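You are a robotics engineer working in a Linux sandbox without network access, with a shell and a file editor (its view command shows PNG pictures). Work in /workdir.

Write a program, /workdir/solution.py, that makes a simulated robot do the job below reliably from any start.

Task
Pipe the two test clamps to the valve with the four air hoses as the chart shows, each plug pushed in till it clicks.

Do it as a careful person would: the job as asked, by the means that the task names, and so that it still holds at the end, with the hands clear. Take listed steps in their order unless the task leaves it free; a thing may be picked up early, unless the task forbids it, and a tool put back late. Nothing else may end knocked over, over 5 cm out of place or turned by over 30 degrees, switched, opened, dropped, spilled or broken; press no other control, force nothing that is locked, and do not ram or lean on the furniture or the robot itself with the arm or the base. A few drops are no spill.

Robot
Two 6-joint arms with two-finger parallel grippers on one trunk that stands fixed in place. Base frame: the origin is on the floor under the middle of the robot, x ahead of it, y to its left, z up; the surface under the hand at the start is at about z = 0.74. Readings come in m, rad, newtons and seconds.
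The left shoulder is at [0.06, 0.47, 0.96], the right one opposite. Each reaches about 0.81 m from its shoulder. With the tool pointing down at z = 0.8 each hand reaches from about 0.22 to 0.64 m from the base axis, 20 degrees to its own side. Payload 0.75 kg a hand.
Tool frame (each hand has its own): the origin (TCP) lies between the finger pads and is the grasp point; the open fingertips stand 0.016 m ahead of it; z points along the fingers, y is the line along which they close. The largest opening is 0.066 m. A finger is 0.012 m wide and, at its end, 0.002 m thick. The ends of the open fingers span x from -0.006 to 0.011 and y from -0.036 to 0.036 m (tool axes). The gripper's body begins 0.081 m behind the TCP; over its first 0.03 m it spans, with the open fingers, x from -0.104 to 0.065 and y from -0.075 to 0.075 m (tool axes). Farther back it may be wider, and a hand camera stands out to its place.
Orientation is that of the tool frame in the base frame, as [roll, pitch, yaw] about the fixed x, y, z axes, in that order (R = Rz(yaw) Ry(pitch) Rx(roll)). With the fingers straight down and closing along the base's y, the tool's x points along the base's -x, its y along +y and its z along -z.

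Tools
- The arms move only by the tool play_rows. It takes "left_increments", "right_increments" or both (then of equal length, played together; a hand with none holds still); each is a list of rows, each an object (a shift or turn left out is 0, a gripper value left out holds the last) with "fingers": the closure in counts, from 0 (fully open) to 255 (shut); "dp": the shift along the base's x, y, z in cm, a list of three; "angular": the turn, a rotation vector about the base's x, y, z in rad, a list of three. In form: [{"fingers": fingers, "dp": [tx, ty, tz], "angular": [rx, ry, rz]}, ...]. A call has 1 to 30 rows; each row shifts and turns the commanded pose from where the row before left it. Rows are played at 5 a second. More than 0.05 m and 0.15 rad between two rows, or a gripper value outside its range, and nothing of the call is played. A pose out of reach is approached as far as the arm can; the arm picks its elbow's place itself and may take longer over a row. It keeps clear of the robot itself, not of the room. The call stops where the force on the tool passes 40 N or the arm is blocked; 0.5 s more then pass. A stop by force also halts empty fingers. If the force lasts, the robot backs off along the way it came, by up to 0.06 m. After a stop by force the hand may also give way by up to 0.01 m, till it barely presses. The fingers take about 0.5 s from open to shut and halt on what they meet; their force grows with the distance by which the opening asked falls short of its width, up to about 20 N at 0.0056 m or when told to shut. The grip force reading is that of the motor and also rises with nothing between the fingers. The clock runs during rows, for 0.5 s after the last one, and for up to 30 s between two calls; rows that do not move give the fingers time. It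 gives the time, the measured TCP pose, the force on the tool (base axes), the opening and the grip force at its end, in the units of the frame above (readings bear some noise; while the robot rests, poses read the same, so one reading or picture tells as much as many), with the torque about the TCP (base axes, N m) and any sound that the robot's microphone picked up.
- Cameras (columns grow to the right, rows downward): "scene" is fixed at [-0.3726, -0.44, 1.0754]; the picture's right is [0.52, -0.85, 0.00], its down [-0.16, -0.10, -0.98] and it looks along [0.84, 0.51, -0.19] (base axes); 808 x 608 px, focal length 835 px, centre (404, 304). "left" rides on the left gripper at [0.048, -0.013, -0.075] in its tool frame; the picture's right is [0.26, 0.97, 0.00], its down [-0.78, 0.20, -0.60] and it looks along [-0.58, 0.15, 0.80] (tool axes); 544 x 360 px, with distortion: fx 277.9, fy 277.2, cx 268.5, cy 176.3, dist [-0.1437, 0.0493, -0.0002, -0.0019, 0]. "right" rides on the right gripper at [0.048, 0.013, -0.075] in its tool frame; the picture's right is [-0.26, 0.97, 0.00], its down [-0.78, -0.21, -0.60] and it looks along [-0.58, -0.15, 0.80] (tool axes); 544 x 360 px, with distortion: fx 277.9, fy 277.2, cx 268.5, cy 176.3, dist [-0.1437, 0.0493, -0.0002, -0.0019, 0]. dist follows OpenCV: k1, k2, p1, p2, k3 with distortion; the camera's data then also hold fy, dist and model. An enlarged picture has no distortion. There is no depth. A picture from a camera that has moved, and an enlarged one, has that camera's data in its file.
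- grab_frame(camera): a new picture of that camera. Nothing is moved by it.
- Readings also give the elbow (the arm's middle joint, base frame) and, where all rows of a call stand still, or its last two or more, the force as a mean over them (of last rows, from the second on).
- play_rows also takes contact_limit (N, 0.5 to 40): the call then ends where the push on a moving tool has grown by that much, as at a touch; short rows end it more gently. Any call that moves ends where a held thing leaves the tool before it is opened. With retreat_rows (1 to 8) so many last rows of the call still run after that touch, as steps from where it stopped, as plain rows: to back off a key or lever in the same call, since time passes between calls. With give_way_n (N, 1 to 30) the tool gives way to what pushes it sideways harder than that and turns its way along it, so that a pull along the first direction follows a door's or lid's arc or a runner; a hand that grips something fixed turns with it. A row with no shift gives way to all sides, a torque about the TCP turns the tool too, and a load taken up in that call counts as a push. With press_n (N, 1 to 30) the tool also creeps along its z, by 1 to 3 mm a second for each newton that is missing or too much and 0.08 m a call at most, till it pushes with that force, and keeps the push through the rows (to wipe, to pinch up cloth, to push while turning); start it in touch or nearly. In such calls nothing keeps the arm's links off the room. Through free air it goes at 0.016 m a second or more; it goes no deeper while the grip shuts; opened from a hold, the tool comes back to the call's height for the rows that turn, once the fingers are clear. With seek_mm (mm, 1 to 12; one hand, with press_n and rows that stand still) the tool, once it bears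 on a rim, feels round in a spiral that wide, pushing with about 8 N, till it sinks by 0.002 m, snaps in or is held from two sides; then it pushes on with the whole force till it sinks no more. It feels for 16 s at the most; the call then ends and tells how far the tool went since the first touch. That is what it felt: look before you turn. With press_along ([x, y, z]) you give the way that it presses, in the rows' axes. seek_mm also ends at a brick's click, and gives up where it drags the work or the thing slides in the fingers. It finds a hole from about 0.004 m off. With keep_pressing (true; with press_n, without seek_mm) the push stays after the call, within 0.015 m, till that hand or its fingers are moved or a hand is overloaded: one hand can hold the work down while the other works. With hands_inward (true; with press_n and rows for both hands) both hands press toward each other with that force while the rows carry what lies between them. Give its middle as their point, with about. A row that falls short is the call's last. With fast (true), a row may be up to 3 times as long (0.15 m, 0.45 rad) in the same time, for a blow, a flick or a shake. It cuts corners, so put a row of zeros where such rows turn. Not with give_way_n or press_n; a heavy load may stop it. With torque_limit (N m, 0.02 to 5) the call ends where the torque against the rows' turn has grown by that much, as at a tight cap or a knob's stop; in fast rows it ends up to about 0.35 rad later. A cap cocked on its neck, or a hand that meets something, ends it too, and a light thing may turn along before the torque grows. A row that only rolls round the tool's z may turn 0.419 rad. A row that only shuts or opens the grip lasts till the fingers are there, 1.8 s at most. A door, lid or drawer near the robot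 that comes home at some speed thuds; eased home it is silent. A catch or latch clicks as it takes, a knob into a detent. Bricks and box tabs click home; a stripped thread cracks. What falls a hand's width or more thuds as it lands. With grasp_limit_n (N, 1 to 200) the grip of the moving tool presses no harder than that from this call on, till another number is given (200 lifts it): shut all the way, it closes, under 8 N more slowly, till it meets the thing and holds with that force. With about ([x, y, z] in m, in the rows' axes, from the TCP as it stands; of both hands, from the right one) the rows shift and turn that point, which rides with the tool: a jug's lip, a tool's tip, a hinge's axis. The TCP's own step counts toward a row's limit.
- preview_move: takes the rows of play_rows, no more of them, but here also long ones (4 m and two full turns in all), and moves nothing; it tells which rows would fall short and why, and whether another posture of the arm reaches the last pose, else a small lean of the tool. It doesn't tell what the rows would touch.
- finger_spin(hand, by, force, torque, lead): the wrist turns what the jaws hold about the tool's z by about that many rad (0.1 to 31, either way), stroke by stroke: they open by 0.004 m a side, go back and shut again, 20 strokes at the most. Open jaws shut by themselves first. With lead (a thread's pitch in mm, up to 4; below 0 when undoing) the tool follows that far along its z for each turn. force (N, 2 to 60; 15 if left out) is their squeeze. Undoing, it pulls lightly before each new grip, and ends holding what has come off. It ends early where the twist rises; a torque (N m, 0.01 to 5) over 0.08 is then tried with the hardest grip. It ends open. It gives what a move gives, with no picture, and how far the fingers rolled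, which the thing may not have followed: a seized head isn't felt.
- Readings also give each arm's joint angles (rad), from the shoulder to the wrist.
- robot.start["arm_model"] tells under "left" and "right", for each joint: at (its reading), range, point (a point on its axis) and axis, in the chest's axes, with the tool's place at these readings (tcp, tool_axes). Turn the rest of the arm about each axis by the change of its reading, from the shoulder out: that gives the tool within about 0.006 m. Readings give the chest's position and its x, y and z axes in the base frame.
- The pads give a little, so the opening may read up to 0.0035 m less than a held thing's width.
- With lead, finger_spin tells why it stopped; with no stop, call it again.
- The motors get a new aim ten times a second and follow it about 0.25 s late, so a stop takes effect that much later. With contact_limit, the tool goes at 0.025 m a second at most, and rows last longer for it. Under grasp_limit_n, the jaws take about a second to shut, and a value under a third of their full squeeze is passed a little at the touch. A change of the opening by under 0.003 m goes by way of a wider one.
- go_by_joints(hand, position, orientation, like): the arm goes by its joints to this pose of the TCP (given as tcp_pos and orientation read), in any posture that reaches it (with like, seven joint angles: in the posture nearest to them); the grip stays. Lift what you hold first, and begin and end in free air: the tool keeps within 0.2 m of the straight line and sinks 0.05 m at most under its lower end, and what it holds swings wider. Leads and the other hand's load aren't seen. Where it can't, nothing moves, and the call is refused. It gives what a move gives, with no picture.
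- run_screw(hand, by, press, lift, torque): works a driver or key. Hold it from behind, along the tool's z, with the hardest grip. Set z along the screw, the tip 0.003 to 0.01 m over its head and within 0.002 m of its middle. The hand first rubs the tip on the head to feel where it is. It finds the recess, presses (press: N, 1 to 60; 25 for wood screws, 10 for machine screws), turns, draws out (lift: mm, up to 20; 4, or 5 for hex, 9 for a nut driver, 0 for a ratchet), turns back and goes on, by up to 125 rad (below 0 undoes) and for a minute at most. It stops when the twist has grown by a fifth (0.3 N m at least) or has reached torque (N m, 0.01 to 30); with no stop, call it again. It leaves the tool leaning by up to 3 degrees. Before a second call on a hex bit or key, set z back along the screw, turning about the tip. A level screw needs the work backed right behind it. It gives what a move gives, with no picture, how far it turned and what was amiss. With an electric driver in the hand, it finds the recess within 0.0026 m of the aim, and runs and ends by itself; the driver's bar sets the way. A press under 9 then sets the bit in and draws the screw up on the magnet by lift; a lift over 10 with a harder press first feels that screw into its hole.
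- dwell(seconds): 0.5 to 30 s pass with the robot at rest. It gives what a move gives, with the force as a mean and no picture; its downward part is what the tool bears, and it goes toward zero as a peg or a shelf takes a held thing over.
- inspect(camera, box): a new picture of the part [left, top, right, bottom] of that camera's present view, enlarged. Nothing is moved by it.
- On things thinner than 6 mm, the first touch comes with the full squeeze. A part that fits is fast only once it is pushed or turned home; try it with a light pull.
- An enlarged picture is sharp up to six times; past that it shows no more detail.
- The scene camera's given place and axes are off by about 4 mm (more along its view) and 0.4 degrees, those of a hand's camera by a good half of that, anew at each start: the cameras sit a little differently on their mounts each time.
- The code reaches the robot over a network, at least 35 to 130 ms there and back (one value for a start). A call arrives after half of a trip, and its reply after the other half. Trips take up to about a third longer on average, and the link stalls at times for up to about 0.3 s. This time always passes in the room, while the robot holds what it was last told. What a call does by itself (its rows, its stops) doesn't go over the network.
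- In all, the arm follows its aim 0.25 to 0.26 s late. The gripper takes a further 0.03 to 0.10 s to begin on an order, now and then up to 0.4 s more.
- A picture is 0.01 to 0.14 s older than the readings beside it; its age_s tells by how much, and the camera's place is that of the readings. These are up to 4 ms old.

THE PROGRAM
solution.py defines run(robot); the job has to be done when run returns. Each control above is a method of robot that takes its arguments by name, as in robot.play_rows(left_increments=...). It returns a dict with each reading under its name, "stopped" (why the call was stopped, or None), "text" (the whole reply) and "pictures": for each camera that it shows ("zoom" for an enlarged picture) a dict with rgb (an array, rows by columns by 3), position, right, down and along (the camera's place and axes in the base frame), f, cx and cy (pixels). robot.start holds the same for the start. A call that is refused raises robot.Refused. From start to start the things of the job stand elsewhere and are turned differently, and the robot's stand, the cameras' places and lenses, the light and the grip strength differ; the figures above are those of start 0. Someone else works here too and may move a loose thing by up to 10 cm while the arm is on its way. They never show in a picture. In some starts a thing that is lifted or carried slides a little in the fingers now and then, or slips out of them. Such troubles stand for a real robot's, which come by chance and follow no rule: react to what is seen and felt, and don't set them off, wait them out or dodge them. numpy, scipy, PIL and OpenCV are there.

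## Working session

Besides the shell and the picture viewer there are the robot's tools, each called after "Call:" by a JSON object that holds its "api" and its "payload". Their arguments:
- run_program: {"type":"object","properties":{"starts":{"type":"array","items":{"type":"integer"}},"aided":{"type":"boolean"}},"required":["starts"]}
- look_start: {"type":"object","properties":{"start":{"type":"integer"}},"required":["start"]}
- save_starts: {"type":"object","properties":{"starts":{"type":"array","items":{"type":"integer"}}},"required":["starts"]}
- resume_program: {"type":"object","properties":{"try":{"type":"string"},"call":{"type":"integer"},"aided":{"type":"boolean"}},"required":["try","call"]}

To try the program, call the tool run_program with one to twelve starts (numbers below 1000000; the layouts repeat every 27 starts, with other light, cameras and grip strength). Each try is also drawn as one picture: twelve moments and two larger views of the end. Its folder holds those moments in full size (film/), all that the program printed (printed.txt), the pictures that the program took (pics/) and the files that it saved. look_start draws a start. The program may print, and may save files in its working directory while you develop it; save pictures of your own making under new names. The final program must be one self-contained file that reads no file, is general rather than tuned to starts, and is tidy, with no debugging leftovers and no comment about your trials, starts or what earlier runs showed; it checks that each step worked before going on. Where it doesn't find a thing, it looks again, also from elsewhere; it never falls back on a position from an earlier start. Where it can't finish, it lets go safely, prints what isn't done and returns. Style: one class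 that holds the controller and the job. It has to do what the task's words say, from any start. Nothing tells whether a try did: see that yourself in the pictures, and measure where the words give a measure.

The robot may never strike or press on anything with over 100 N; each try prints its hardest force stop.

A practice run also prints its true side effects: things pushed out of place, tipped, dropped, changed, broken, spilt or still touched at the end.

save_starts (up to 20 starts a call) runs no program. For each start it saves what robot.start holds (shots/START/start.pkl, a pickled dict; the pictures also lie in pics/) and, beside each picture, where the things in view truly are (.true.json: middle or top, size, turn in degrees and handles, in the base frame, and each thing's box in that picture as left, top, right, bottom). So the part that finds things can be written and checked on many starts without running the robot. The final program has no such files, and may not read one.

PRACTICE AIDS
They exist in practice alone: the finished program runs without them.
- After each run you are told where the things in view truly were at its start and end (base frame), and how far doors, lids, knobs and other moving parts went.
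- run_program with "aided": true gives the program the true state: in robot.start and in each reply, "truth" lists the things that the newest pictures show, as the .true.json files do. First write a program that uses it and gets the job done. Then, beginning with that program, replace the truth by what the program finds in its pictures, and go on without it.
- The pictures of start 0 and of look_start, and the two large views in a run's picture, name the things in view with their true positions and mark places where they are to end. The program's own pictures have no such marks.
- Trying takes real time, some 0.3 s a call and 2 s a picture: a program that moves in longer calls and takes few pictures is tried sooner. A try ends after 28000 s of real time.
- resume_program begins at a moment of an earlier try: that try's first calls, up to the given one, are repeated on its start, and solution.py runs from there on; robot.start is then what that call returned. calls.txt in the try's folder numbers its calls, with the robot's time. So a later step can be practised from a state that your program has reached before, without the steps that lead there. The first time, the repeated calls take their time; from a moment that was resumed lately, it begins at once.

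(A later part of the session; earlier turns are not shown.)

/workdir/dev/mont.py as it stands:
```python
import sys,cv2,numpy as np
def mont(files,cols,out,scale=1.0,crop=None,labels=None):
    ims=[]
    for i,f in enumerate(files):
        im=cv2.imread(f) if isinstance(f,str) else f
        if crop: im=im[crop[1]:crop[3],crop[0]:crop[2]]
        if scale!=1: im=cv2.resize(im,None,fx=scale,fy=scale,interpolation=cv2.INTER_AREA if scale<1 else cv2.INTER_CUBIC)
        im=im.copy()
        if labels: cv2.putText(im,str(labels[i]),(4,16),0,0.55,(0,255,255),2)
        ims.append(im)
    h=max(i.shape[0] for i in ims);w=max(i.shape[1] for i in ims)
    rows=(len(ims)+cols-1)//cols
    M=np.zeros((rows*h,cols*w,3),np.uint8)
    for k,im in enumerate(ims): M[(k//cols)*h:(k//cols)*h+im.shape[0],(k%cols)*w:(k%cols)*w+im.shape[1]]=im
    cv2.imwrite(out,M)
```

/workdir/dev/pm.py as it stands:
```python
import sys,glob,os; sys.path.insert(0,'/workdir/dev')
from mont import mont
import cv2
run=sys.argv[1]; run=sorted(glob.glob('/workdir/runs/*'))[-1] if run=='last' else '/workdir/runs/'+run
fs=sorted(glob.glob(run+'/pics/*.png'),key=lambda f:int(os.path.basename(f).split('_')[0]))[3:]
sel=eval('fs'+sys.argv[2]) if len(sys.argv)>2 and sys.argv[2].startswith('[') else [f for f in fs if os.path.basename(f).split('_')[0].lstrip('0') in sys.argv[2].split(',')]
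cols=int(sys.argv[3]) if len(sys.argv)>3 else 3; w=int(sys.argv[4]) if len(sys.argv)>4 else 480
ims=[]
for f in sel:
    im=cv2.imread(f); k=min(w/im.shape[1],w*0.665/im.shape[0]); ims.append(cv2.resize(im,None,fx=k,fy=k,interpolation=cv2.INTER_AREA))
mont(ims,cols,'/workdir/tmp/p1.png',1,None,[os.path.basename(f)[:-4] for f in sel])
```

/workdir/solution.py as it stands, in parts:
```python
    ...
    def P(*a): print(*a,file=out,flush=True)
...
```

Call:
{"api": "run_program", "payload": {"starts": [0,5,10,16,20,21], "aided": true}}

```text
start 0: the program ran to its end; ended at 93 s after 68 calls; force stops 0; side effects: none; picture: runs/011_start0/film.png
truly, at the start (base frame, m): blue air hose middle [0.446, 0.097, 0.746]; blue hose plug middle [0.424, 0.334, 0.747], turned 7.0 degrees; blue hose plug middle [0.475, -0.14, 0.747], turned -176.0 degrees; black air hose middle [0.389, -0.012, 0.743]; black hose plug middle [0.372, 0.224, 0.747], turned -2.0 degrees; black hose plug middle [0.449, -0.241, 0.747], turned -166.0 degrees; green air hose middle [0.428, 0.107, 0.745]; green hose plug middle [0.441, 0.345, 0.747], turned 5.0 degrees; green hose plug middle [0.393, -0.129, 0.748], turned 166.0 degrees; red air hose middle [0.3, -0.13, 0.743]; red hose plug middle [0.329, -0.366, 0.747], turned -174.0 degrees
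truly, at the end (base frame, m): blue air hose middle [0.446, 0.097, 0.746]; blue hose plug middle [0.424, 0.334, 0.747], turned 7.0 degrees; blue hose plug middle [0.475, -0.14, 0.747], turned -176.0 degrees; black air hose middle [0.389, -0.012, 0.743]; black hose plug middle [0.372, 0.224, 0.747], turned -2.0 degrees; black hose plug middle [0.449, -0.241, 0.747], turned -166.0 degrees; green air hose middle [0.428, 0.107, 0.745]; green hose plug middle [0.441, 0.345, 0.747], turned 5.0 degrees; green hose plug middle [0.393, -0.129, 0.748], turned 166.0 degrees; red air hose middle [0.3, -0.13, 0.743]; red hose plug middle [0.281, 0.108, 0.747], turned 6.0 degrees; red hose plug middle [0.329, -0.366, 0.747], turned -174.0 degrees

start 5: the program ran to its end; ended at 89 s after 68 calls; force stops 0; side effects: none; picture: runs/011_start5/film.png
truly, at the start (base frame, m): blue air hose middle [0.345, 0.034, 0.746]; blue hose plug middle [0.261, 0.256, 0.747], turned 31.0 degrees; blue hose plug middle [0.389, -0.199, 0.747], turned -179.0 degrees; black air hose middle [0.307, 0.026, 0.746]; black hose plug middle [0.371, 0.253, 0.747], turned -4.0 degrees; green air hose middle [0.302, -0.056, 0.745]; green hose plug middle [0.364, -0.287, 0.747], turned -169.0 degrees; red air hose middle [0.276, -0.033, 0.743]; red hose plug middle [0.328, 0.199, 0.747], turned -13.0 degrees; red hose plug middle [0.243, -0.269, 0.747], turned 171.0 degrees
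truly, at the end (base frame, m): blue air hose middle [0.345, 0.034, 0.746]; blue hose plug middle [0.261, 0.256, 0.747], turned 31.0 degrees; blue hose plug middle [0.389, -0.199, 0.747], turned -179.0 degrees; black air hose middle [0.307, 0.026, 0.746]; black hose plug middle [0.371, 0.253, 0.747], turned -4.0 degrees; black hose plug middle [0.194, -0.181, 0.748], turned 140.0 degrees; green air hose middle [0.302, -0.056, 0.745]; green hose plug middle [0.23, 0.17, 0.747], turned 26.0 degrees; green hose plug middle [0.364, -0.287, 0.747], turned -169.0 degrees; red air hose middle [0.276, -0.033, 0.743]; red hose plug middle [0.328, 0.199, 0.747], turned -13.0 degrees; red hose plug middle [0.243, -0.269, 0.747], turned 171.0 degrees

start 10: the program ran to its end; ended at 92 s after 68 calls; force stops 0; side effects: none; picture: runs/011_start10/film.png
truly, at the start (base frame, m): blue air hose middle [0.419, 0.118, 0.745]; blue hose plug middle [0.454, 0.354, 0.747], turned -6.0 degrees; blue hose plug middle [0.361, -0.111, 0.748], turned 154.0 degrees; black air hose middle [0.411, -0.016, 0.743]; black hose plug middle [0.386, 0.22, 0.747], turned 5.0 degrees; black hose plug middle [0.452, -0.25, 0.747], turned -174.0 degrees; green air hose middle [0.356, 0.137, 0.745]; green hose plug middle [0.412, 0.369, 0.747], turned -14.0 degrees; green hose plug middle [0.306, -0.096, 0.748], turned 164.0 degrees; red air hose middle [0.32, -0.062, 0.743]; red hose plug middle [0.283, 0.174, 0.747], turned 10.0 degrees; red hose plug middle [0.367, -0.295, 0.747], turned -170.0 degrees
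truly, at the end (base frame, m): blue air hose middle [0.419, 0.118, 0.745]; blue hose plug middle [0.454, 0.354, 0.747], turned -6.0 degrees; blue hose plug middle [0.361, -0.111, 0.748], turned 154.0 degrees; black air hose middle [0.411, -0.016, 0.743]; black hose plug middle [0.386, 0.22, 0.747], turned 5.0 degrees; black hose plug middle [0.452, -0.25, 0.747], turned -174.0 degrees; green air hose middle [0.356, 0.137, 0.745]; green hose plug middle [0.412, 0.369, 0.747], turned -14.0 degrees; green hose plug middle [0.306, -0.096, 0.748], turned 164.0 degrees; red air hose middle [0.32, -0.062, 0.743]; red hose plug middle [0.283, 0.174, 0.747], turned 10.0 degrees; red hose plug middle [0.367, -0.295, 0.747], turned -170.0 degrees

start 16: the program ran to its end; ended at 89 s after 68 calls; force stops 0; side effects: none; picture: runs/011_start16/film.png
truly, at the start (base frame, m): blue air hose middle [0.385, 0.062, 0.743]; blue hose plug middle [0.371, 0.298, 0.747], turned 2.0 degrees; blue hose plug middle [0.417, -0.173, 0.747], turned -177.0 degrees; black air hose middle [0.354, -0.083, 0.743]; black hose plug middle [0.34, 0.154, 0.747], turned 5.0 degrees; black hose plug middle [0.385, -0.319, 0.747], turned -172.0 degrees; green air hose middle [0.315, 0.016, 0.743]; green hose plug middle [0.319, 0.254, 0.747], turned 1.0 degrees; green hose plug middle [0.323, -0.222, 0.747], turned -180.0 degrees; red air hose middle [0.375, -0.022, 0.745]; red hose plug middle [0.336, 0.212, 0.747], turned 15.0 degrees; red hose plug middle [0.393, -0.259, 0.747], turned 180.0 degrees
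truly, at the end (base frame, m): blue air hose middle [0.385, 0.062, 0.743]; blue hose plug middle [0.371, 0.298, 0.747], turned 2.0 degrees; blue hose plug middle [0.417, -0.173, 0.747], turned -177.0 degrees; black air hose middle [0.354, -0.083, 0.743]; black hose plug middle [0.34, 0.154, 0.747], turned 5.0 degrees; black hose plug middle [0.385, -0.319, 0.747], turned -172.0 degrees; green air hose middle [0.315, 0.016, 0.743]; green hose plug middle [0.319, 0.254, 0.747], turned 1.0 degrees; green hose plug middle [0.323, -0.222, 0.747], turned -180.0 degrees; red air hose middle [0.375, -0.022, 0.745]; red hose plug middle [0.336, 0.212, 0.747], turned 15.0 degrees; red hose plug middle [0.393, -0.259, 0.747], turned 180.0 degrees

start 20: the program ran to its end; ended at 87 s after 68 calls; force stops 0; side effects: none; picture: runs/011_start20/film.png
truly, at the start (base frame, m): blue air hose middle [0.468, 0.04, 0.743]; blue hose plug middle [0.474, 0.278, 0.747], turned 0.0 degrees; blue hose plug middle [0.473, -0.198, 0.747], turned 180.0 degrees; black air hose middle [0.51, -0.128, 0.743]; black hose plug middle [0.508, 0.11, 0.747], turned 2.0 degrees; black hose plug middle [0.525, -0.366, 0.747], turned -178.0 degrees; green air hose middle [0.383, 0.128, 0.743]; green hose plug middle [0.424, 0.363, 0.747], turned -8.0 degrees; green hose plug middle [0.354, -0.108, 0.747], turned 172.0 degrees; red air hose middle [0.376, -0.121, 0.743]; red hose plug middle [0.393, 0.116, 0.747], turned -3.0 degrees; red hose plug middle [0.369, -0.359, 0.747], turned 177.0 degrees
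truly, at the end (base frame, m): blue air hose middle [0.468, 0.04, 0.743]; blue hose plug middle [0.474, 0.278, 0.747], turned 0.0 degrees; blue hose plug middle [0.473, -0.198, 0.747], turned 180.0 degrees; black air hose middle [0.51, -0.128, 0.743]; black hose plug middle [0.508, 0.11, 0.747], turned 2.0 degrees; black hose plug middle [0.525, -0.366, 0.747], turned -178.0 degrees; green air hose middle [0.383, 0.128, 0.743]; green hose plug middle [0.424, 0.363, 0.747], turned -8.0 degrees; green hose plug middle [0.354, -0.108, 0.747], turned 172.0 degrees; red air hose middle [0.376, -0.121, 0.743]; red hose plug middle [0.393, 0.116, 0.747], turned -3.0 degrees; red hose plug middle [0.369, -0.359, 0.747], turned 177.0 degrees

start 21: the program ran to its end; ended at 92 s after 68 calls; force stops 0; side effects: none; picture: runs/011_start21/film.png
truly, at the start (base frame, m): blue air hose middle [0.352, 0.058, 0.745]; blue hose plug middle [0.328, 0.294, 0.748], turned 6.0 degrees; blue hose plug middle [0.415, -0.17, 0.748], turned -157.0 degrees; black air hose middle [0.352, 0.201, 0.748]; black hose plug middle [0.456, 0.415, 0.748], turned 150.0 degrees; black hose plug middle [0.243, -0.011, 0.748], turned -26.0 degrees; green air hose middle [0.377, 0.063, 0.748]; green hose plug middle [0.41, 0.298, 0.748], turned -11.0 degrees; green hose plug middle [0.373, -0.175, 0.748], turned -179.0 degrees; red air hose middle [0.351, -0.127, 0.743]; red hose plug middle [0.42, 0.101, 0.747], turned -15.0 degrees; red hose plug middle [0.312, -0.36, 0.747], turned 175.0 degrees
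truly, at the end (base frame, m): blue air hose middle [0.352, 0.058, 0.745]; blue hose plug middle [0.328, 0.294, 0.748], turned 6.0 degrees; blue hose plug middle [0.415, -0.17, 0.748], turned -157.0 degrees; black air hose middle [0.352, 0.201, 0.748]; black hose plug middle [0.456, 0.415, 0.748], turned 150.0 degrees; black hose plug middle [0.243, -0.011, 0.748], turned -26.0 degrees; green air hose middle [0.377, 0.063, 0.748]; green hose plug middle [0.41, 0.298, 0.748], turned -11.0 degrees; green hose plug middle [0.373, -0.175, 0.748], turned -179.0 degrees; red air hose middle [0.351, -0.127, 0.743]; red hose plug middle [0.42, 0.101, 0.747], turned -15.0 degrees; red hose plug middle [0.312, -0.36, 0.747], turned 175.0 degrees
```

```bash
cd /workdir && sed -n 1,21p runs/011_start0/out.txt | cut -c1-170; for s in 5 20; do echo; sed -n 4,19p runs/011_start$s/out.txt | cut -c1-170; done; python3 dev/pm.py 011_start20 '[0:12]' 4 480
```

```text
left 0 [-1.5  2.5 -2.6 -0.3 -0.6  0.5] [ 0.9  2.6 -7.8 -8.5 -3.  11.1] None
left 1 [-1.8  2.6  0.5  0.2  0.4  0.3] [ -3.6  12.4 -18.6   5.1  -4.9  -3.9] None
left 2 [ 1.  -0.7 -7.9 -0.4  0.5  0.2] [ -5.7  -0.9 -27.3  20.9  17.  -13.1] None
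   1 err [-0.6  1.5  0.8  0.2 -0.2  0.3] dq [-19.5  27.  -13.4] lag [ -7.3  18.9 -34.   17.9   7.1 -12.1]
   1 err [ 2.9 -1.8 -1.6  0.2 -0.4  0.1] dq [  3.7 -39.7  39.1] lag [  2.4 -31.    0.4  10.3   3.8  -3.3]
   1 err [-2.2  0.5  0.1 -0.2 -0.1  0. ] dq [ 18.5  -6.4 -31. ] lag [ -0.3 -26.  -22.1  13.   10.1  -6.6]
   1 err [-0.9  0.   2.2  0.2 -0.2 -0.1] dq [-2.6 15.   3.1] lag [-4.5 14.1 -4.9  7.7  2.5 -5.8]
   1 err [ 0.1  1.5 -2.7 -0.4 -0.2  0. ] dq [ 25.2   2.9 -23.6] lag [  3.   15.2 -30.6   7.3  17.1   2.1]
   1 err [-2.1  0.5  1.4  0.3 -0.2  0.1] dq [-12.9  24.8 -20.8] lag [ -3.8  18.9 -30.8   5.2   2.9  -5.4]
   1 err [ 0.3 -0.1 -2.3  0.   0.1  0.4] dq [-11.3  -1.3  54.3] lag [ -4.9 -24.5 -12.   11.5   4.2  -6.6]
   1 err [ 1.9 -0.2 -1.7 -0.1  0.2 -0.5] dq [ -5.2 -21.6  -1.8] lag [ -0.8 -25.2 -33.   10.9  22.2  -6.2]
   3 err [-1.2 -2.6  4.4  0.1  0.3 -0.4] dq [ -9.4  23.2 -24.8] lag [ -6.4  15.9 -26.6  11.7   8.2 -13. ]
   3 err [ 0.9 -0.3 -2.  -0.  -0.2  0.3] dq [  1.4 -42.5  57.1] lag [ -0.4 -28.1  -4.7   7.8   7.4  -4.1]
   3 err [ 0.3  1.5  0.6 -0.2  0.2  0.1] dq [ 11.1  -0.3 -44.2] lag [  0.6  12.8 -26.5  13.2  12.   -3.8]
   3 err [-0.7 -0.1  2.1  0.1  0.   0.2] dq [ 3.  16.9  1.8] lag [-1.5 14.9 -7.3 11.1  1.2 -5.1]
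   3 err [ 0.4  0.2 -0.4 -0.1  0.1  0.3] dq [ 27.3   4.2 -34. ] lag [ -1.9  12.7 -20.6  14.7   3.3  -3.8]
   3 err [-0.8  0.7  0.1  0.1 -0.1 -0.1] dq [-19.7  21.7  -3.4] lag [ -5.8  16.3 -25.8  10.6   6.9  -5.6]
   3 err [-0.9  0.3 -1.4  0.  -0.4  0.4] dq [-9.4 -4.3 48.8] lag [ -6.  -24.2  -6.5   5.9  -2.2   0. ]
   3 err [ 0.5 -0.7 -0.5 -0.   0.1 -0.3] dq [ -1.1 -18.9  -6.1] lag [ -5.1 -24.8 -22.6   8.6   8.6  -3. ]
left 3 [ 2.8 -2.7  1.7 -0.4  0.6 -0.1] [ -6.  -16.1   4.   18.9  -2.9   2.2] None
left 4 [-1.3 -1.9  9.1  1.1  1.4 -1.4] [  4.4   9.2   6.8 -19.8 -19.   12.2] None

   1 err [-1.6 -0.2  0.5  0.4 -0.2  0.3] dq [-15.7  31.2 -19.4] lag [ -0.8  19.8 -24.1   0.5   2.6   3.9]
   1 err [ 0.6  1.2 -2.   0.  -0.3  0.4] dq [  2.7 -52.1  61.1] lag [  5.8 -21.7  -6.1  -1.    3.9  11.2]
   1 err [-0.5 -1.   1.6  0.1  0.3 -0.4] dq [ 15.6   2.6 -52.1] lag [  3.2  18.4 -23.5   3.9  11.    1. ]
   1 err [-1.9  0.2  0.2 -0.1 -0.1  0.1] dq [ 0.4 15.9 13.2] lag [ -3.8  20.8 -11.2   0.9   6.2   4.4]
   1 err [ 1.6  0.1 -0.5 -0.3  0.2  0.1] dq [ 23.8   3.4 -38.6] lag [  2.4  19.1 -25.9   4.7  11.1   9.3]
   1 err [-1.5  0.3  1.2  0.4 -0.   0.1] dq [-13.7  23.3 -10.1] lag [ -4.8  21.8 -26.2   4.1   2.6  -2.7]
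   1 err [-0.4  0.1 -1.9  0.2 -0.5  0.5] dq [-13.7  -0.5  47.1] lag [ -4.3 -23.1  -0.7  -3.7  -7.7   7.3]
   1 err [ 0.9 -0.5  1.2  0.2  0.4 -0.6] dq [  0.1 -28.6   4.4] lag [ -1.9 -18.3 -21.3   5.2  10.2  -4.7]
   3 err [ 0.3  1.4  0.1 -0.   0.   0.1] dq [-20.5  31.  -13.7] lag [ -2.5  20.7 -26.    3.1   6.1   1.8]
   3 err [ 0.6 -1.2 -2.1 -0.   0.  -0. ] dq [ 10.7 -45.4  48.6] lag [  1.4 -22.4  -6.9   3.6   8.1  -0.5]
   3 err [-0.2 -0.7  1.3  0.1  0.1 -0.5] dq [ 10.6   0.6 -50.1] lag [  1.1  18.  -25.1   2.6  13.   -4.3]
   3 err [-0.9  1.2 -0.8 -0.1 -0.1  0.4] dq [ 0.8 19.1 11.2] lag [ -1.5  17.5 -11.7   3.6   4.7   0.6]
   3 err [ 1.2 -2.3  0.9 -0.3  0.3 -0.5] dq [ 27.8  -0.5 -40.3] lag [  1.3 -19.1 -23.6   5.1  15.8   1.2]
   3 err [ 0.1  0.7  0.1  0.5 -0.   0.1] dq [-19.   27.6  -8.9] lag [ -2.7  16.3 -22.4   5.6   6.6  -7. ]
   3 err [-2.   1.7 -1.9  0.1 -0.4  0.7] dq [-8.  -9.9 59.9] lag [ -4.6 -22.3  -8.2   1.7  -1.   -1.6]
   3 err [ 2.5 -0.9  1.8 -0.1  0.4 -0.5] dq [ -5.  -19.9 -13.4] lag [ -1.5 -20.1 -22.2   7.2  12.   -2.6]

   1 err [-0.1 -0.9  0.2  0.6 -0.5  0.5] dq [-19.   38.3 -31.7] lag [ -3.8  19.2 -24.6   1.8   1.8   0.1]
   1 err [-1.   1.5 -2.3  0.3 -0.5  0.5] dq [  8.  -60.1  74.8] lag [  1.1 -21.5  -8.1  -0.1   4.5   1.1]
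   1 err [-1.2  1.1  1.7  0.1  0.2 -0.2] dq [ 12.8  -1.4 -46.5] lag [ -0.8  23.3 -32.5   6.   12.   -5. ]
   1 err [-1.  -0.4  1.4 -0.1 -0.1  0.1] dq [-0.  21.7  0.2] lag [ -6.6  24.9 -14.4   1.6   4.    1.8]
   1 err [ 2.   0.6 -2.1 -0.3  0.1 -0. ] dq [ 22.8   3.9 -29.8] lag [  1.8  22.1 -32.6   4.5  16.3   5.9]
   1 err [-1.6 -0.   0.3  0.3 -0.1  0.2] dq [-11.4  24.6 -14.7] lag [ -5.7  22.1 -31.3   4.2   4.8  -4.1]
   1 err [ 0.5 -0.1 -2.9  0.1 -0.1  0.6] dq [-12.6  -0.3  49.3] lag [ -6.4 -25.5  -6.6   6.   -1.6  -1.1]
   1 err [ 1.3  1.1  0.   0.1  0.2 -0.2] dq [ -3.7 -29.7   4. ] lag [ -3.4 -22.6 -27.4   8.   10.3  -2.5]
   3 err [-0.7  0.1  3.7  0.2  0.2 -0.7] dq [-15.9  19.4  -9.6] lag [ -3.6  25.8 -35.8   5.5  13.2  -6.7]
   3 err [ 1.7 -1.6 -2.2  0.  -0.2  0.1] dq [  6.1 -31.3  36.3] lag [  3.1 -21.7  -8.6   1.5   7.2   1.2]
   3 err [-0.1  0.9 -1.1 -0.  -0.1 -0.1] dq [ 11.2  -0.7 -39.5] lag [  4.7   0.2 -29.2   2.   13.6  -0.4]
   3 err [-1.1 -1.2  4.7 -0.4  0.2 -0.4] dq [4.2 5.2 8. ] lag [  2.1  24.7 -15.1   1.2  10.9   5.2]
   3 err [-0.1 -0.5 -1.8 -0.1  0.1  0.2] dq [ 28.1  15.2 -39.1] lag [  0.5  19.5 -28.2   5.   10.9   0.9]
   3 err [ 0.1  0.4  1.6  0.2  0.2 -0.2] dq [-20.7  17.7  -5.5] lag [ -3.7  24.  -30.8   6.   11.3  -4.1]
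   3 err [ 0.  -0.1 -1.   0.1 -0.5  0.4] dq [-11.3  -0.8  45.3] lag [ -2.3 -18.7  -5.9  -3.2  -0.3   5.6]
   3 err [-0.4  0.8 -1.6 -0.2  0.   0.3] dq [  2.2 -19.9   1. ] lag [  0.8 -20.7 -23.6   3.5   5.4   3. ]
```

View /workdir/tmp/p1.png

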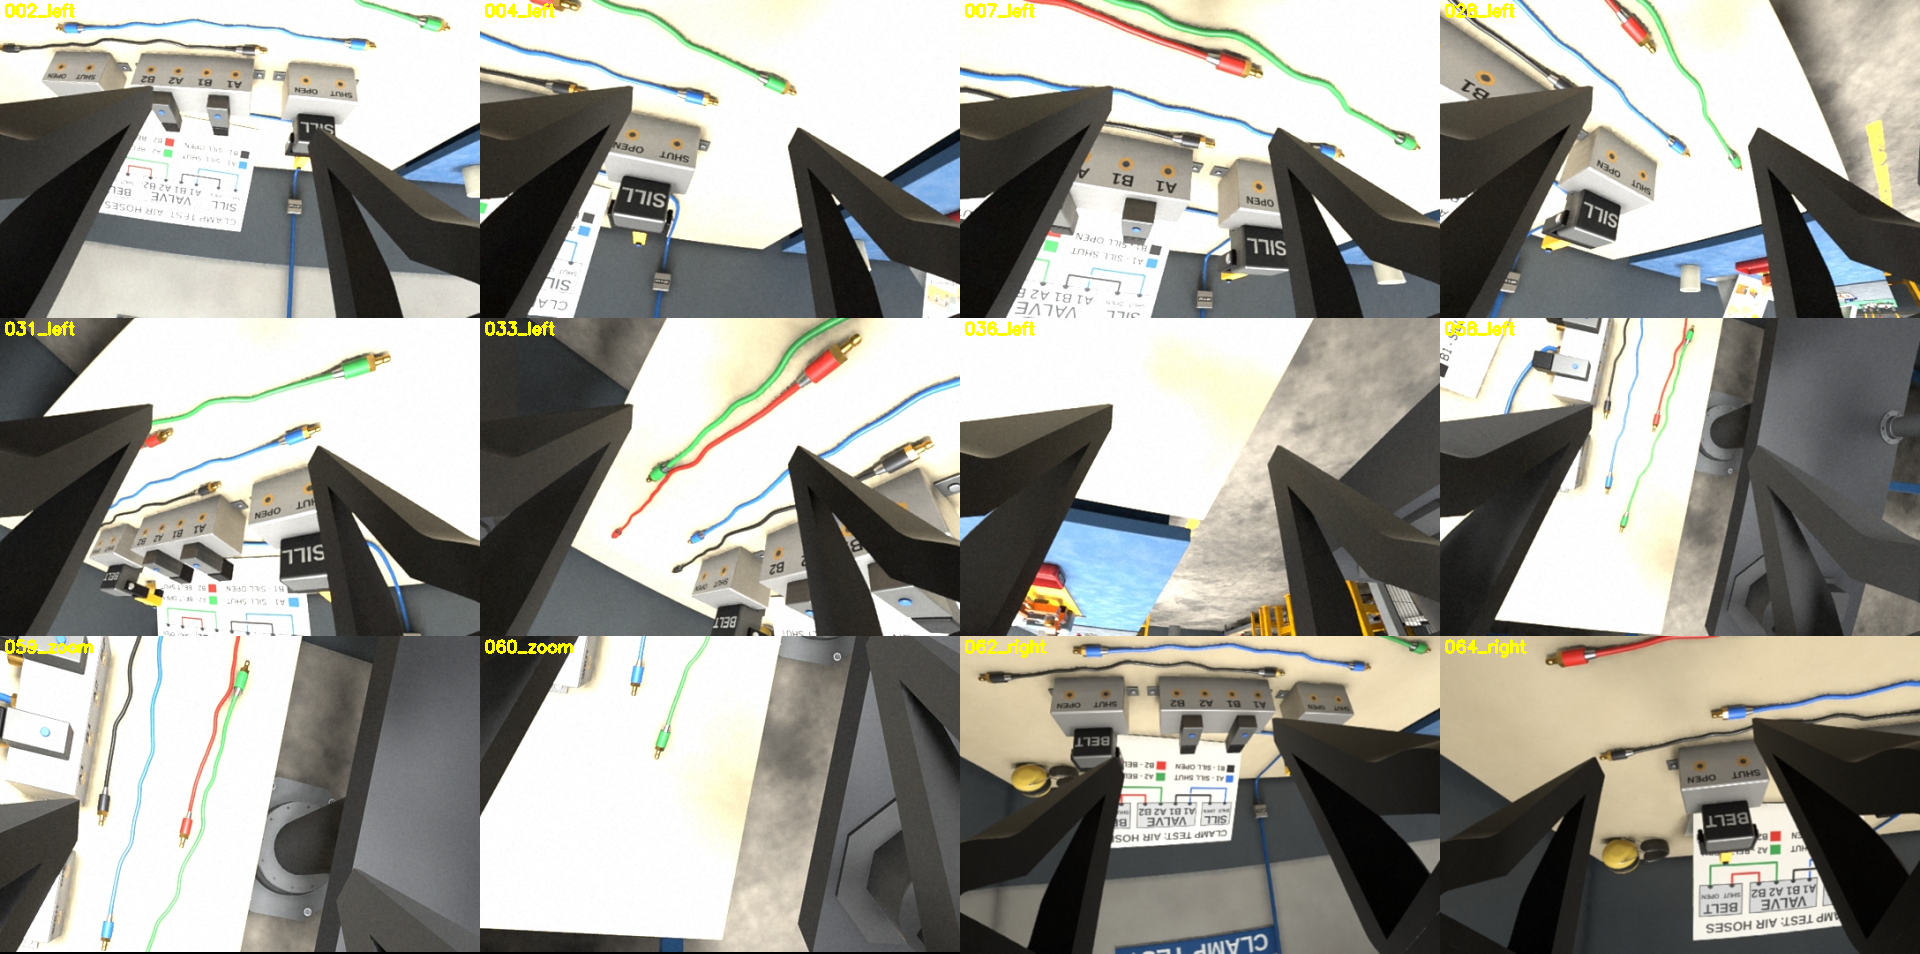

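```bash
cd /workdir && python3 - <<'E'
import sys; sys.path.insert(0,'dev')
import pickle,numpy as np,cv2
from mont import mont
ims=[]
for s in (0,5,10,16,20,21):
    L=pickle.load(open(f'runs/011_start{s}/log.pkl','rb'))
    for h in ('left','right'):
        im=np.full((300,400,3),255,np.uint8)
        for t in np.arange(-2,2.1,.5):
            c=(0,0,0) if t==0 else (210,210,210)
            cv2.line(im,(int(200+t*100),0),(int(200+t*100),300),c); cv2.line(im,(0,int(130-t*100)),(400,int(130-t*100)),c)
        for d in L['log']:
            if d.get('hand')==h and ((d['call']=='grab_frame' and d['k'] in(2,4)) or d['call']=='inspect'):
                a=list(d['reply']['pictures'].values())[0]['rgb']; a=a[:170] if d['call']=='grab_frame' else a[:,120:380]
                a=cv2.GaussianBlur(a,(0,0),0.7).reshape(-1,3); l=np.log(a+8.); u=l[:,0]-l[:,1]; v=l[:,2]-l[:,1]
                im[np.clip((130-v*100).astype(int),0,299),np.clip((200+u*100).astype(int),0,399)]=a[:,::-1]
        ims.append(im)
mont(ims,4,'tmp/p1.png',1,None,[f'{s}{h}' for s in (0,5,10,16,20,21) for h in 'LR'])
# table chroma in the start pictures
R=[]
for s in range(40):
    d=pickle.load(open(f'shots/{s}/start.pkl','rb'))
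    for h in ('left','right'):
        a=d['pictures'][h]['rgb'][:90].reshape(-1,3).astype(float); m=np.median(a[a.sum(1)>np.percentile(a.sum(1),50)],0); R.append(np.r_[m,np.log((m[0]+8)/(m[1]+8)),np.log((m[2]+8)/(m[1]+8))])
R=np.array(R); print(np.percentile(R,[0,5,25,50,75,95,100],axis=0).round(2))
E
```

```text
[[ 1.5600e+02  1.4600e+02  1.1800e+02 -2.0000e-02 -2.6000e-01]
 [ 1.6395e+02  1.5690e+02  1.2990e+02 -0.0000e+00 -2.3000e-01]
 [ 1.8075e+02  1.7000e+02  1.4300e+02  4.0000e-02 -1.9000e-01]
 [ 1.9350e+02  1.8050e+02  1.5100e+02  7.0000e-02 -1.6000e-01]
 [ 2.0700e+02  1.9325e+02  1.6400e+02  9.0000e-02 -1.4000e-01]
 [ 2.4725e+02  2.2505e+02  1.8405e+02  1.2000e-01 -1.2000e-01]
 [ 2.5500e+02  2.5500e+02  2.5400e+02  1.7000e-01 -0.0000e+00]]
```

View /workdir/tmp/p1.png

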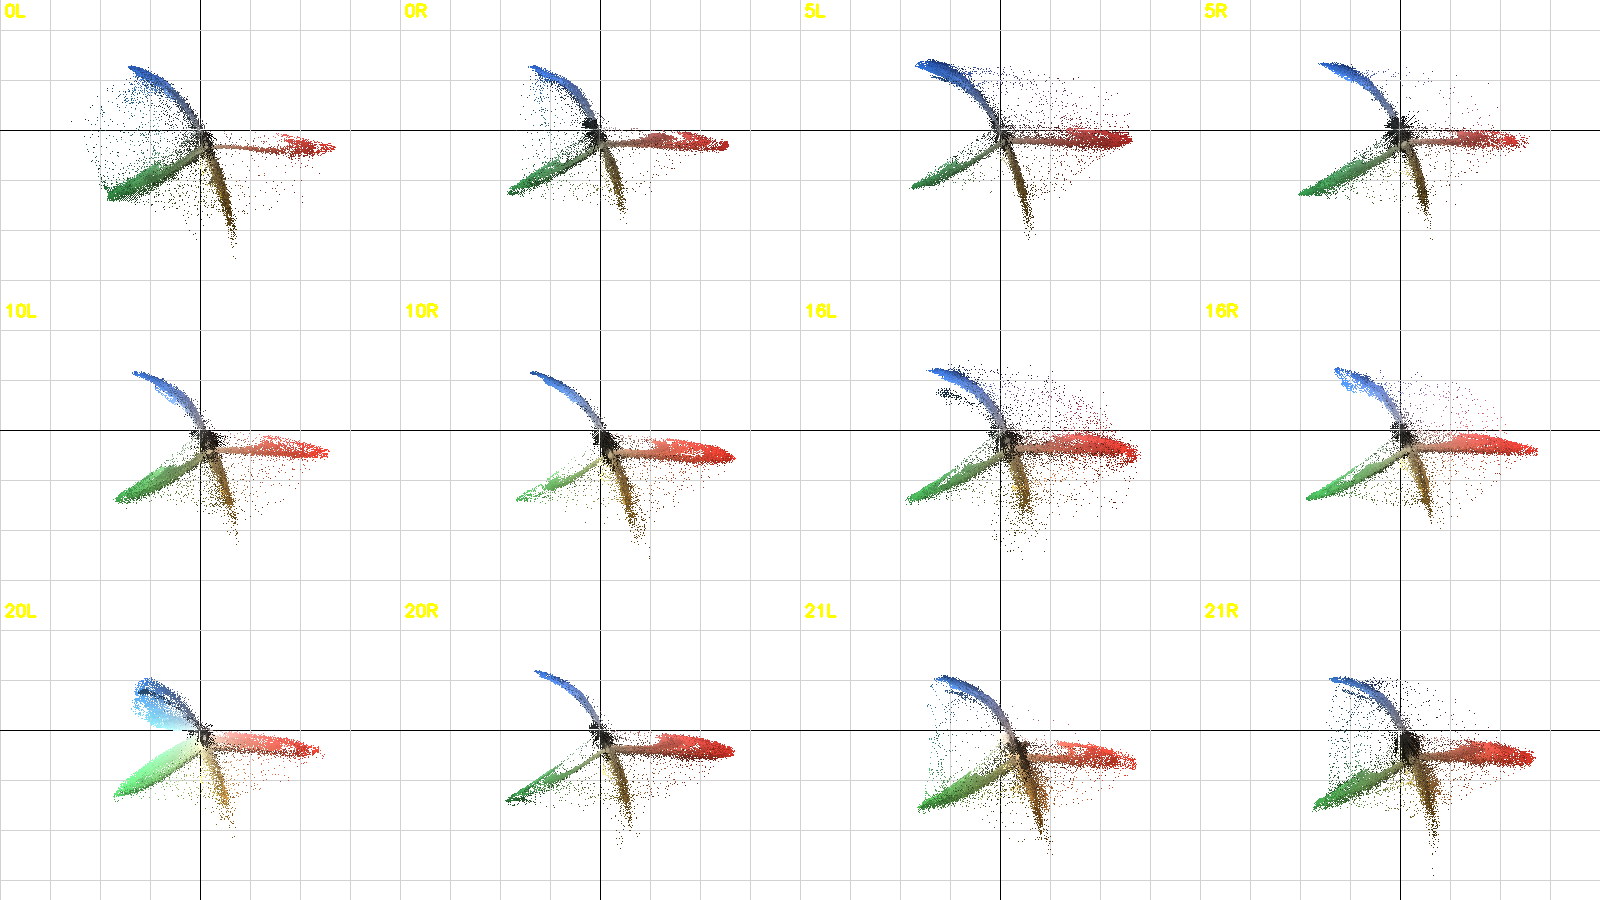

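```bash
cd /workdir && python3 - <<'E'
import pickle,numpy as np
L=pickle.load(open('runs/011_start20/log.pkl','rb'))
for d in L['log']:
    if d.get('k')==7 and d['hand']=='left': print(d['kw'],{k:(v if k!='rgb' else v.shape) for k,v in list(d['reply']['pictures'].values())[0].items()})
E
cat > prog.py <<'E'
"""Pipes the two test clamps to the valve with the four air hoses.

Lengths are in metres. Once the rig has been found, all places are in the rig's frame: its
origin is on the bench under the middle of the row of ports, x goes into the ports, y to the
left and z up. A pose is [x, y, z, heading, tilt, roll], the angles in degrees; a plug is held
with its tip towards the heading.
"""
from itertools import combinations, product
from types import SimpleNamespace

import cv2
import numpy as np
from scipy import ndimage
from scipy.optimize import least_squares
from scipy.spatial.transform import Rotation

PORTS = {"SILL SHUT": 0.255, "SILL OPEN": 0.195, "A1": 0.075, "B1": 0.025,
         "A2": -0.025, "B2": -0.075, "BELT SHUT": -0.195, "BELT OPEN": -0.255}
PORT_HEIGHT = 0.040
PORT_PLACES = np.array([[0.0, y, PORT_HEIGHT] for y in PORTS.values()])
BENCH_HEIGHT = 0.74

JOINTS = [0, 1, 3, 4, 5, 6]
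PLAY = np.array([0.002, 0.019, 0.008, 0, 0, 0])
FINGERS_DOWN = np.diag([-1.0, 1.0, -1.0])
HUES = {"red": -3, "brass": -74, "green": -148, "blue": 146}
WHOLE_VIEW = [0, 0, 544, 360]


def turn(vector):
    return Rotation.from_rotvec(vector).as_matrix()


def turn_between(a, b):
    return Rotation.from_matrix(b @ a.T).as_rotvec()


def tool_axes(pose):
    heading, tilt, roll = np.moveaxis(np.asarray(pose, float)[..., 3:], -1, 0)
    angles = np.stack([heading, roll, -tilt], -1)
    return Rotation.from_euler("ZXY", angles, degrees=True).as_matrix() @ FINGERS_DOWN


def wrap(angle, about=0):
    return (angle - about + 180) % 360 - 180 + about


def chroma(rgb):
    light = np.log(cv2.GaussianBlur(rgb.astype(np.float32), (0, 0), 0.6) + 10)
    return light[..., 0] - light[..., 1] + 1j * (light[..., 2] - light[..., 1])


def shade(tint, name):
    tint = tint * np.exp(-1j * np.radians(HUES[name]))
    low = 0.18 if name == "brass" else 0.08
    return np.clip((tint.real - abs(tint.imag) - low) / 0.24, 0, 1).astype(np.float32)


def project(view, points):
    seen = (points - view.place) @ view.axes @ view.lens.T
    return seen[..., :2] / seen[..., 2:]


def unproject(view, pixels, height):
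    rays = np.c_[pixels, np.ones(len(pixels))] @ np.linalg.inv(view.lens).T @ view.axes.T
    return view.place + rays * (height - view.place[2]) / np.minimum(rays[:, 2:], -1e-3)


class Piping:
    def __init__(self, robot):
        self.robot = robot
        self.reply = robot.start
        self.origin, self.frame = np.array([0.49, 0, BENCH_HEIGHT]), np.eye(3)
        self.sightings = []
        self.arms = [self.make_arm("left", 1), self.make_arm("right", -1)]

    def make_arm(self, name, side):
        model, camera = self.reply["arm_model"][name], self.reply["pictures"][name]
        chest = np.array(self.reply["chest position"])
        axes = np.array(model["axis"])[JOINTS]
        tcp, tool = self.reading(name)
        arm = SimpleNamespace(
            name=name, side=side, mirror=np.array([1, side, 1, side, 1, side]),
            rest=np.array(model["at"])[JOINTS], points=np.array(model["point"])[JOINTS] + chest,
            axes=axes / np.linalg.norm(axes, axis=1, keepdims=True), tcp=model["tcp"] + chest,
            tool=Rotation.from_matrix(np.transpose(model["tool_axes"])).as_matrix(),
            eye=(camera["position"] - tcp) @ tool,
            eye_axes=tool.T @ np.c_[camera["right"], camera["down"], camera["along"]],
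            offset=np.zeros(6), sag=np.zeros(6), grey=0.02 - 0.03j)
        self.read(arm)
        arm.aim = arm.q
        return arm

    def reading(self, name):
        turned = Rotation.from_euler("xyz", self.reply[name + "_orientation"])
        return np.array(self.reply[name + "_tcp_pos"]), turned.as_matrix()

    def read(self, arm):
        q = np.array(self.reply[arm.name + "_joint angles"])[JOINTS]
        arm.q = self.inverse(arm, *self.reading(arm.name), q)
        arm.gap = self.reply[arm.name + "_finger_gap"]

    @staticmethod
    def forward(arm, q):
        R, shift, axes, points = np.eye(3), np.zeros(3), [], []
        for axis, point, step in zip(arm.axes, arm.points, turn(arm.axes * (q - arm.rest)[:, None])):
            axes.append(R @ axis)
            points.append(R @ point + shift)
            shift = shift + R @ (point - step @ point)
            R = R @ step
        tcp = R @ arm.tcp + shift
        return tcp, R @ arm.tool, np.hstack([np.cross(axes, tcp - np.array(points)), axes]).T

    def inverse(self, arm, tcp, tool, q):
        for _ in range(30):
            p, R, J = self.forward(arm, q)
            error = np.r_[tcp - p, turn_between(R, tool)]
            if abs(error).max() < 1e-6:
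                break
            step = np.linalg.solve(J.T @ J + 1e-6 * np.eye(6), J.T @ error)
            q = q + step * min(1, 0.4 / abs(step).max())
        return q

    def hand(self, arm, q):
        p, R, _ = self.forward(arm, q + arm.offset)
        return (p - self.origin) @ self.frame, self.frame.T @ R

    def picture(self, arm, box=WHOLE_VIEW):
        data = self.robot.inspect(camera=arm.name, box=[int(v) for v in box])["pictures"]["zoom"]
        tool = np.c_[data["right"], data["down"], data["along"]] @ arm.eye_axes.T
        tool = Rotation.from_matrix(tool).as_matrix()
        view = SimpleNamespace(
            arm=arm, gap=arm.gap, rgb=data["rgb"], tint=chroma(data["rgb"]) - arm.grey,
            q=self.inverse(arm, data["position"] - tool @ arm.eye, tool, arm.q),
            lens=np.array([[data["f"], 0, data["cx"]], [0, data["f"], data["cy"]], [0, 0, 1]]))
        return self.locate(view)

    def locate(self, view):
        view.tcp, view.tool = self.hand(view.arm, view.q)
        view.place, view.axes = view.tcp + view.tool @ view.arm.eye, view.tool @ view.arm.eye_axes
        return view

    @staticmethod
    def brass_rings(view):
        labels, count = ndimage.label(ndimage.binary_fill_holes(shade(view.tint, "brass") > 0.3), np.ones((3, 3)))
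        found = []
        for index, box in enumerate(ndimage.find_objects(labels), 1):
            rows, columns = np.nonzero(labels[box] == index)
            pixel = np.array([[columns.mean() + box[1].start, rows.mean() + box[0].start]])
            distance = np.linalg.norm(unproject(view, pixel, PORT_HEIGHT) - view.place)
            if 0.004 < np.sqrt(len(rows)) * distance / view.lens[0, 0] < 0.022 and distance < 0.8:
                found.append(pixel[0])
        return np.reshape(found, (-1, 2))

    def match_row(self, view):
        pixels = self.brass_rings(view)
        spots = unproject(view, pixels, PORT_HEIGHT) @ [1, 1j, 0]
        row = PORT_PLACES @ [1, 1j, 0]
        best, match = 5.0, None
        for i, j, (a, b) in product(range(len(spots)), range(len(spots)), combinations(range(len(row)), 2)):
            scale = (spots[j] - spots[i]) / (row[b] - row[a])
            if abs(scale - 1) < 0.4:
                misses = abs(spots[i] + scale * (row[:, None] - row[a]) - spots)
                score = np.maximum(1 - (misses.min(1) / 0.012) ** 2, 0).sum()
                if score > best:
                    hit = misses.min(1) < 0.012
                    best, match = score, (view, PORT_PLACES[hit], pixels[misses.argmin(1)[hit]])
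        return match

    def match_near(self, view):
        pixels = self.brass_rings(view)
        if not len(pixels):
            return None
        misses = np.linalg.norm(unproject(view, pixels, PORT_HEIGHT) - PORT_PLACES[:, None], axis=2)
        hit = misses.min(1) < 0.02
        return (view, PORT_PLACES[hit], pixels[misses.argmin(1)[hit]]) if hit.any() else None

    def calibrate(self):
        def misfit(x):
            self.origin, self.frame = x[:3].copy(), turn([0, 0, x[3]])
            for arm, offset in zip(self.arms, x[4:].reshape(2, 6)):
                arm.offset = offset.copy()
            misses = [(project(self.locate(view), places) - pixels).ravel() / view.lens[0, 0] / 0.008
                      for view, places, pixels in self.sightings]
            return np.concatenate(misses + [x[4:] / 0.03, [(x[2] - BENCH_HEIGHT) / 0.002]])

        yaw = np.arctan2(self.frame[1, 0], self.frame[0, 0])
        start = np.r_[self.origin, yaw, self.arms[0].offset, self.arms[1].offset]
        return misfit(least_squares(misfit, start, loss="soft_l1", f_scale=2, x_scale=0.02).x)
E
cat > dev/t1.py <<'E'
import sys; sys.path[:0]=['/workdir','/workdir/dev']
from prog import *
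import pickle
from mont import mont
np.set_printoptions(precision=1,suppress=True,linewidth=200)
class Fake:
    def inspect(s,**k): return {'pictures':{'zoom':s.p}}
def undist(p):
    if 'dist' not in p: return p
    p=dict(p); K=np.array([[p['f'],0,p['cx']],[0,p['fy'],p['cy']],[0,0,1]]); K2=K.copy(); K2[0,0]=K2[1,1]=p['f']*0.9
    p['rgb']=cv2.undistort(p['rgb'],K,p['dist'],None,K2); p['f']=K2[0,0]; return p
def load(s,use=(1,2,3,4)):
    L=pickle.load(open(f'runs/011_start{s}/log.pkl','rb')); rb=Fake(); rb.start=L['start']; C=Piping(rb)
    def view(d):
        arm=C.arms[d['hand']=='right']; arm.q=d['q']; rb.p=undist(list(d['reply']['pictures'].values())[0]); return C.picture(arm)
    D=[d for d in L['log'] if 'k' in d]; n=[]
    for d in D:
        if d['k']==0: m=C.match_row(view(d)); C.sightings.append(m); n.append(len(m[1]))
    r=C.calibrate()
    for d in D:
        if d['k'] in use:
            m=C.match_near(view(d)); n.append(0 if m is None else len(m[1]))
            if m: C.sightings.append(m); r=C.calibrate()
    tr={}
    for d in D:
        for t in d['reply']['truth']:
            if 'plug' in t['name']: tr[tuple(t['centre'])]=t
    T=[(t['name'].split()[0],np.array(t['centre'])+[0,0,.0005]-0.0055*np.array([np.cos(np.radians(t['yaw']+90)),np.sin(np.radians(t['yaw']+90)),0]),t['yaw']+90) for t in tr.values()]
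    return C,D,view,n,r,T
if __name__=='__main__':
  for use in ((),(1,2),(1,2,3,4),(1,2,3,4,5)):
    E={}
    for s in (0,5,10,16,20,21):
        C,D,view,n,r,T=load(s,use)
        if len(use)>3: print(s,n,'rms',round(np.sqrt(np.mean(r[:-13]**2))*.008*278,2),'max',round(abs(r[:-13]).max()*.008*278,1),C.origin*1000,np.degrees(C.frame[1,0]).round(1),np.degrees(C.arms[0].offset),np.degrees(C.arms[1].offset))
        for d in D:
            if d['call']=='inspect': continue
            v=view(d)
            for c in ('red','green','blue'):
                m=(shade(v.tint,c)>0.5).astype(np.uint8); dt=cv2.distanceTransform(m,cv2.DIST_L2,5)
                yy,xx=np.nonzero(m); P=unproject(v,np.c_[xx,yy],0.0075); dep=(P-v.place)@v.axes[:,2]; k=(dt[yy,xx]*dep/v.lens[0,0]>0.006)&(dep<0.7)
                for col,p,h in T:
                    p=(p-C.origin)@C.frame
                    near=k&(np.linalg.norm(P-p,axis=1)<0.04)
                    if col==c and near.sum()>3 and np.linalg.norm(p[:2]-v.place[:2])<1.3*v.place[2]: E.setdefault(d['k'],[]).append((P[near].mean(0)-p)[:2]*1000)
    print(use,{k:(len(e),np.sqrt(np.mean(np.square(e),0))) for k,e in sorted(E.items())})
E
python3 dev/t1.py
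```

```text
{'camera': 'left'} {'position': array([0.4256, 0.2006, 1.3277]), 'right': array([-0.9663, -0.2147,  0.1424]), 'down': array([-0.2097,  0.9765,  0.0497]), 'along': array([-0.1497,  0.0182, -0.9885]), 'f': 277.9, 'cx': 268.5, 'cy': 176.3, 'fy': 277.2, 'dist': array([-0.1437,  0.0493, -0.0002, -0.0019,  0.    ]), 'model': 'radial', 'age_s': 0.015, 'rgb': (360, 544, 3)}
{'camera': 'left', 'box': [130, 0, 430, 200]} {'position': array([0.4255, 0.2006, 1.328 ]), 'right': array([-0.9665, -0.2139,  0.1423]), 'down': array([-0.209 ,  0.9767,  0.0491]), 'along': array([-0.1494,  0.0178, -0.9886]), 'f': 453.5, 'cx': 248.8, 'cy': 317.5, 'age_s': 0.031, 'rgb': (358, 544, 3)}
{'camera': 'left', 'box': [100, 160, 400, 360]} {'position': array([0.4255, 0.2005, 1.3281]), 'right': array([-0.9666, -0.2135,  0.1422]), 'down': array([-0.2086,  0.9768,  0.0488]), 'along': array([-0.1493,  0.0175, -0.9886]), 'f': 453.1, 'cx': 304.9, 'cy': 27.8, 'age_s': 0.024, 'rgb': (358, 544, 3)}
() {0: (12, array([8.9, 7.1])), 1: (19, array([6.8, 5.4])), 2: (19, array([6. , 6.1])), 3: (25, array([7.3, 7.7])), 4: (26, array([8.2, 9.8])), 5: (10, array([ 9.2, 13.8])), 7: (45, array([14.5,  9.5]))}
(1, 2) {0: (12, array([6.4, 2.9])), 1: (19, array([6. , 3.3])), 2: (19, array([6.1, 4.8])), 3: (23, array([5.2, 5. ])), 4: (26, array([7.3, 7.3])), 5: (10, array([8.7, 8. ])), 7: (45, array([8.9, 5.7]))}
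0 [8, 7, 5, 4, 4, 4, 3, 3, 4, 2] rms 1.19 max 7.1 [481.4   5.8 739.8] -0.5 [ 1.3 -0.3  0.5 -1.6 -1.5 -2.3] [ 0.  -0.8  0.9  0.6 -0.2  4. ]
5 [8, 8, 3, 3, 4, 2, 5, 5, 4, 3] rms 1.73 max 6.7 [440.  -39.8 738.7] -0.0 [-0.9 -0.4  0.5  3.6 -2.1 -0.8] [-0.5 -0.6  0.1  2.3 -1.9  0.6]
10 [8, 8, 5, 4, 3, 6, 3, 3, 5, 6] rms 2.1 max 11.7 [491.6   2.8 740.3] -0.6 [ 0.3 -0.1 -0.2 -0.6 -1.9  2. ] [-1.4  0.2 -0.1 -0.1  0.1  0.1]
16 [8, 8, 4, 2, 4, 5, 4, 2, 5, 5] rms 1.26 max 6.3 [478.2  13.2 740.2] 0.8 [-0.2 -0.2  0.1 -0.1  1.7 -0.2] [ 1.1 -0.8  0.4 -0.9 -0.8  2.3]
20 [8, 7, 2, 4, 3, 6, 2, 3, 3, 6] rms 0.98 max 5.7 [527.3   8.9 739.7] -0.4 [-1.1  0.9 -0.6  1.1  2.9 -0.8] [ 1.9  0.   0.  -3.1 -0.5 -2.2]
21 [8, 8, 4, 5, 4, 5, 4, 6, 4, 3] rms 0.87 max 4.5 [433.4  13.3 740. ] 0.6 [ 0.3 -0.1  0.3 -0.8 -0.7 -3.4] [ 0.5 -0.  -0.2 -0.5 -1.  -0.8]
(1, 2, 3, 4) {0: (12, array([7.2, 4.4])), 1: (19, array([5.9, 3.4])), 2: (20, array([5.5, 4.9])), 3: (23, array([5.6, 4.9])), 4: (26, array([6. , 5.5])), 5: (10, array([4.4, 6.9])), 7: (45, array([8.5, 5.9]))}
0 [8, 7, 5, 4, 4, 4, 5, 3, 3, 4, 2, 2] rms 1.48 max 7.4 [481.6   5.8 739.3] -0.5 [ 1.3 -0.2  0.5 -1.7 -1.7 -2.3] [ 0.1 -0.8  0.9  0.6 -0.2  4. ]
5 [8, 8, 3, 3, 4, 2, 2, 5, 5, 4, 3, 4] rms 2.21 max 11.1 [442.  -42.8 735.1] -0.5 [-1.  -0.4  1.3  3.2 -3.4 -0.7] [-0.8 -0.5  0.5  2.2 -2.2  1. ]
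10 [8, 8, 5, 4, 3, 6, 5, 3, 3, 5, 6, 3] rms 2.11 max 11.5 [490.    2.2 739.3] -0.8 [ 0.4  0.1 -0.1 -0.7 -2.1  2.2] [-1.2  0.3 -0.1 -0.1  0.3  0.4]
16 [8, 8, 4, 2, 4, 5, 4, 4, 2, 5, 5, 2] rms 1.26 max 6.8 [478.2  13.1 739.7] 0.7 [-0.2 -0.2  0.2 -0.1  1.6 -0.3] [ 1.2 -0.6  0.4 -1.  -0.9  2.5]
20 [8, 7, 2, 4, 3, 6, 5, 2, 3, 3, 6, 5] rms 1.65 max 8.7 [526.7   9.7 740.1] -0.0 [-1.   1.  -0.9  1.2  3.4 -0.4] [ 1.7 -0.1  0.3 -3.1 -0.9 -2.6]
21 [8, 8, 4, 5, 4, 5, 3, 4, 6, 4, 3, 4] rms 0.89 max 4.6 [432.7  12.8 740.2] 0.5 [ 0.4 -0.1  0.2 -0.8 -0.7 -3.3] [ 0.6 -0.1 -0.2 -0.5 -0.8 -0.7]
(1, 2, 3, 4, 5) {0: (13, array([7.2, 4.9])), 1: (19, array([5.8, 3.6])), 2: (20, array([5.5, 5.4])), 3: (23, array([6., 5.])), 4: (26, array([5.8, 5.2])), 5: (10, array([4. , 6.6])), 7: (45, array([8.3, 6.4]))}
```

```bash
cd /workdir && python3 - <<'E'
import re
s=open('dev/t1.py').read()
s=s.replace("p=(p-C.origin)@C.frame","p=p-rig(C)")
s=s.replace("class Fake:","def rig(C): return np.array([min((.435,.485,.535),key=lambda x:abs(x-C.origin[0])),min((-.04,.01,.05),key=lambda x:abs(x-C.origin[1])),.74])\nclass Fake:")
s=s.replace("if len(use)>3: print","if 0: print")
open('dev/t1.py','w').write(s)
E
python3 dev/t1.py
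```

```text
() {0: (12, array([3.3, 3.3])), 1: (19, array([6.7, 4.3])), 2: (19, array([4.6, 5.4])), 3: (25, array([3.7, 5. ])), 4: (26, array([ 7.4, 11.2])), 5: (10, array([ 6.3, 16.1])), 7: (45, array([13.4, 10.7]))}
(1, 2) {0: (13, array([3.2, 4.1])), 1: (19, array([3.1, 2.2])), 2: (20, array([3.2, 4.2])), 3: (23, array([2.8, 4.5])), 4: (26, array([4.5, 6.3])), 5: (11, array([6.3, 6.7])), 7: (45, array([7.5, 5.3]))}
(1, 2, 3, 4) {0: (13, array([3.9, 3.4])), 1: (19, array([2.7, 2.1])), 2: (20, array([3.2, 4. ])), 3: (23, array([2.2, 4.3])), 4: (26, array([2.9, 4.6])), 5: (11, array([3.6, 5.3])), 7: (45, array([5.1, 5.1]))}
(1, 2, 3, 4, 5) {0: (13, array([4.1, 3.4])), 1: (19, array([2.6, 2.1])), 2: (20, array([3.2, 4.2])), 3: (23, array([2.3, 4.5])), 4: (26, array([2.9, 4.2])), 5: (10, array([3.4, 4.6])), 7: (45, array([4.8, 5.8]))}
```

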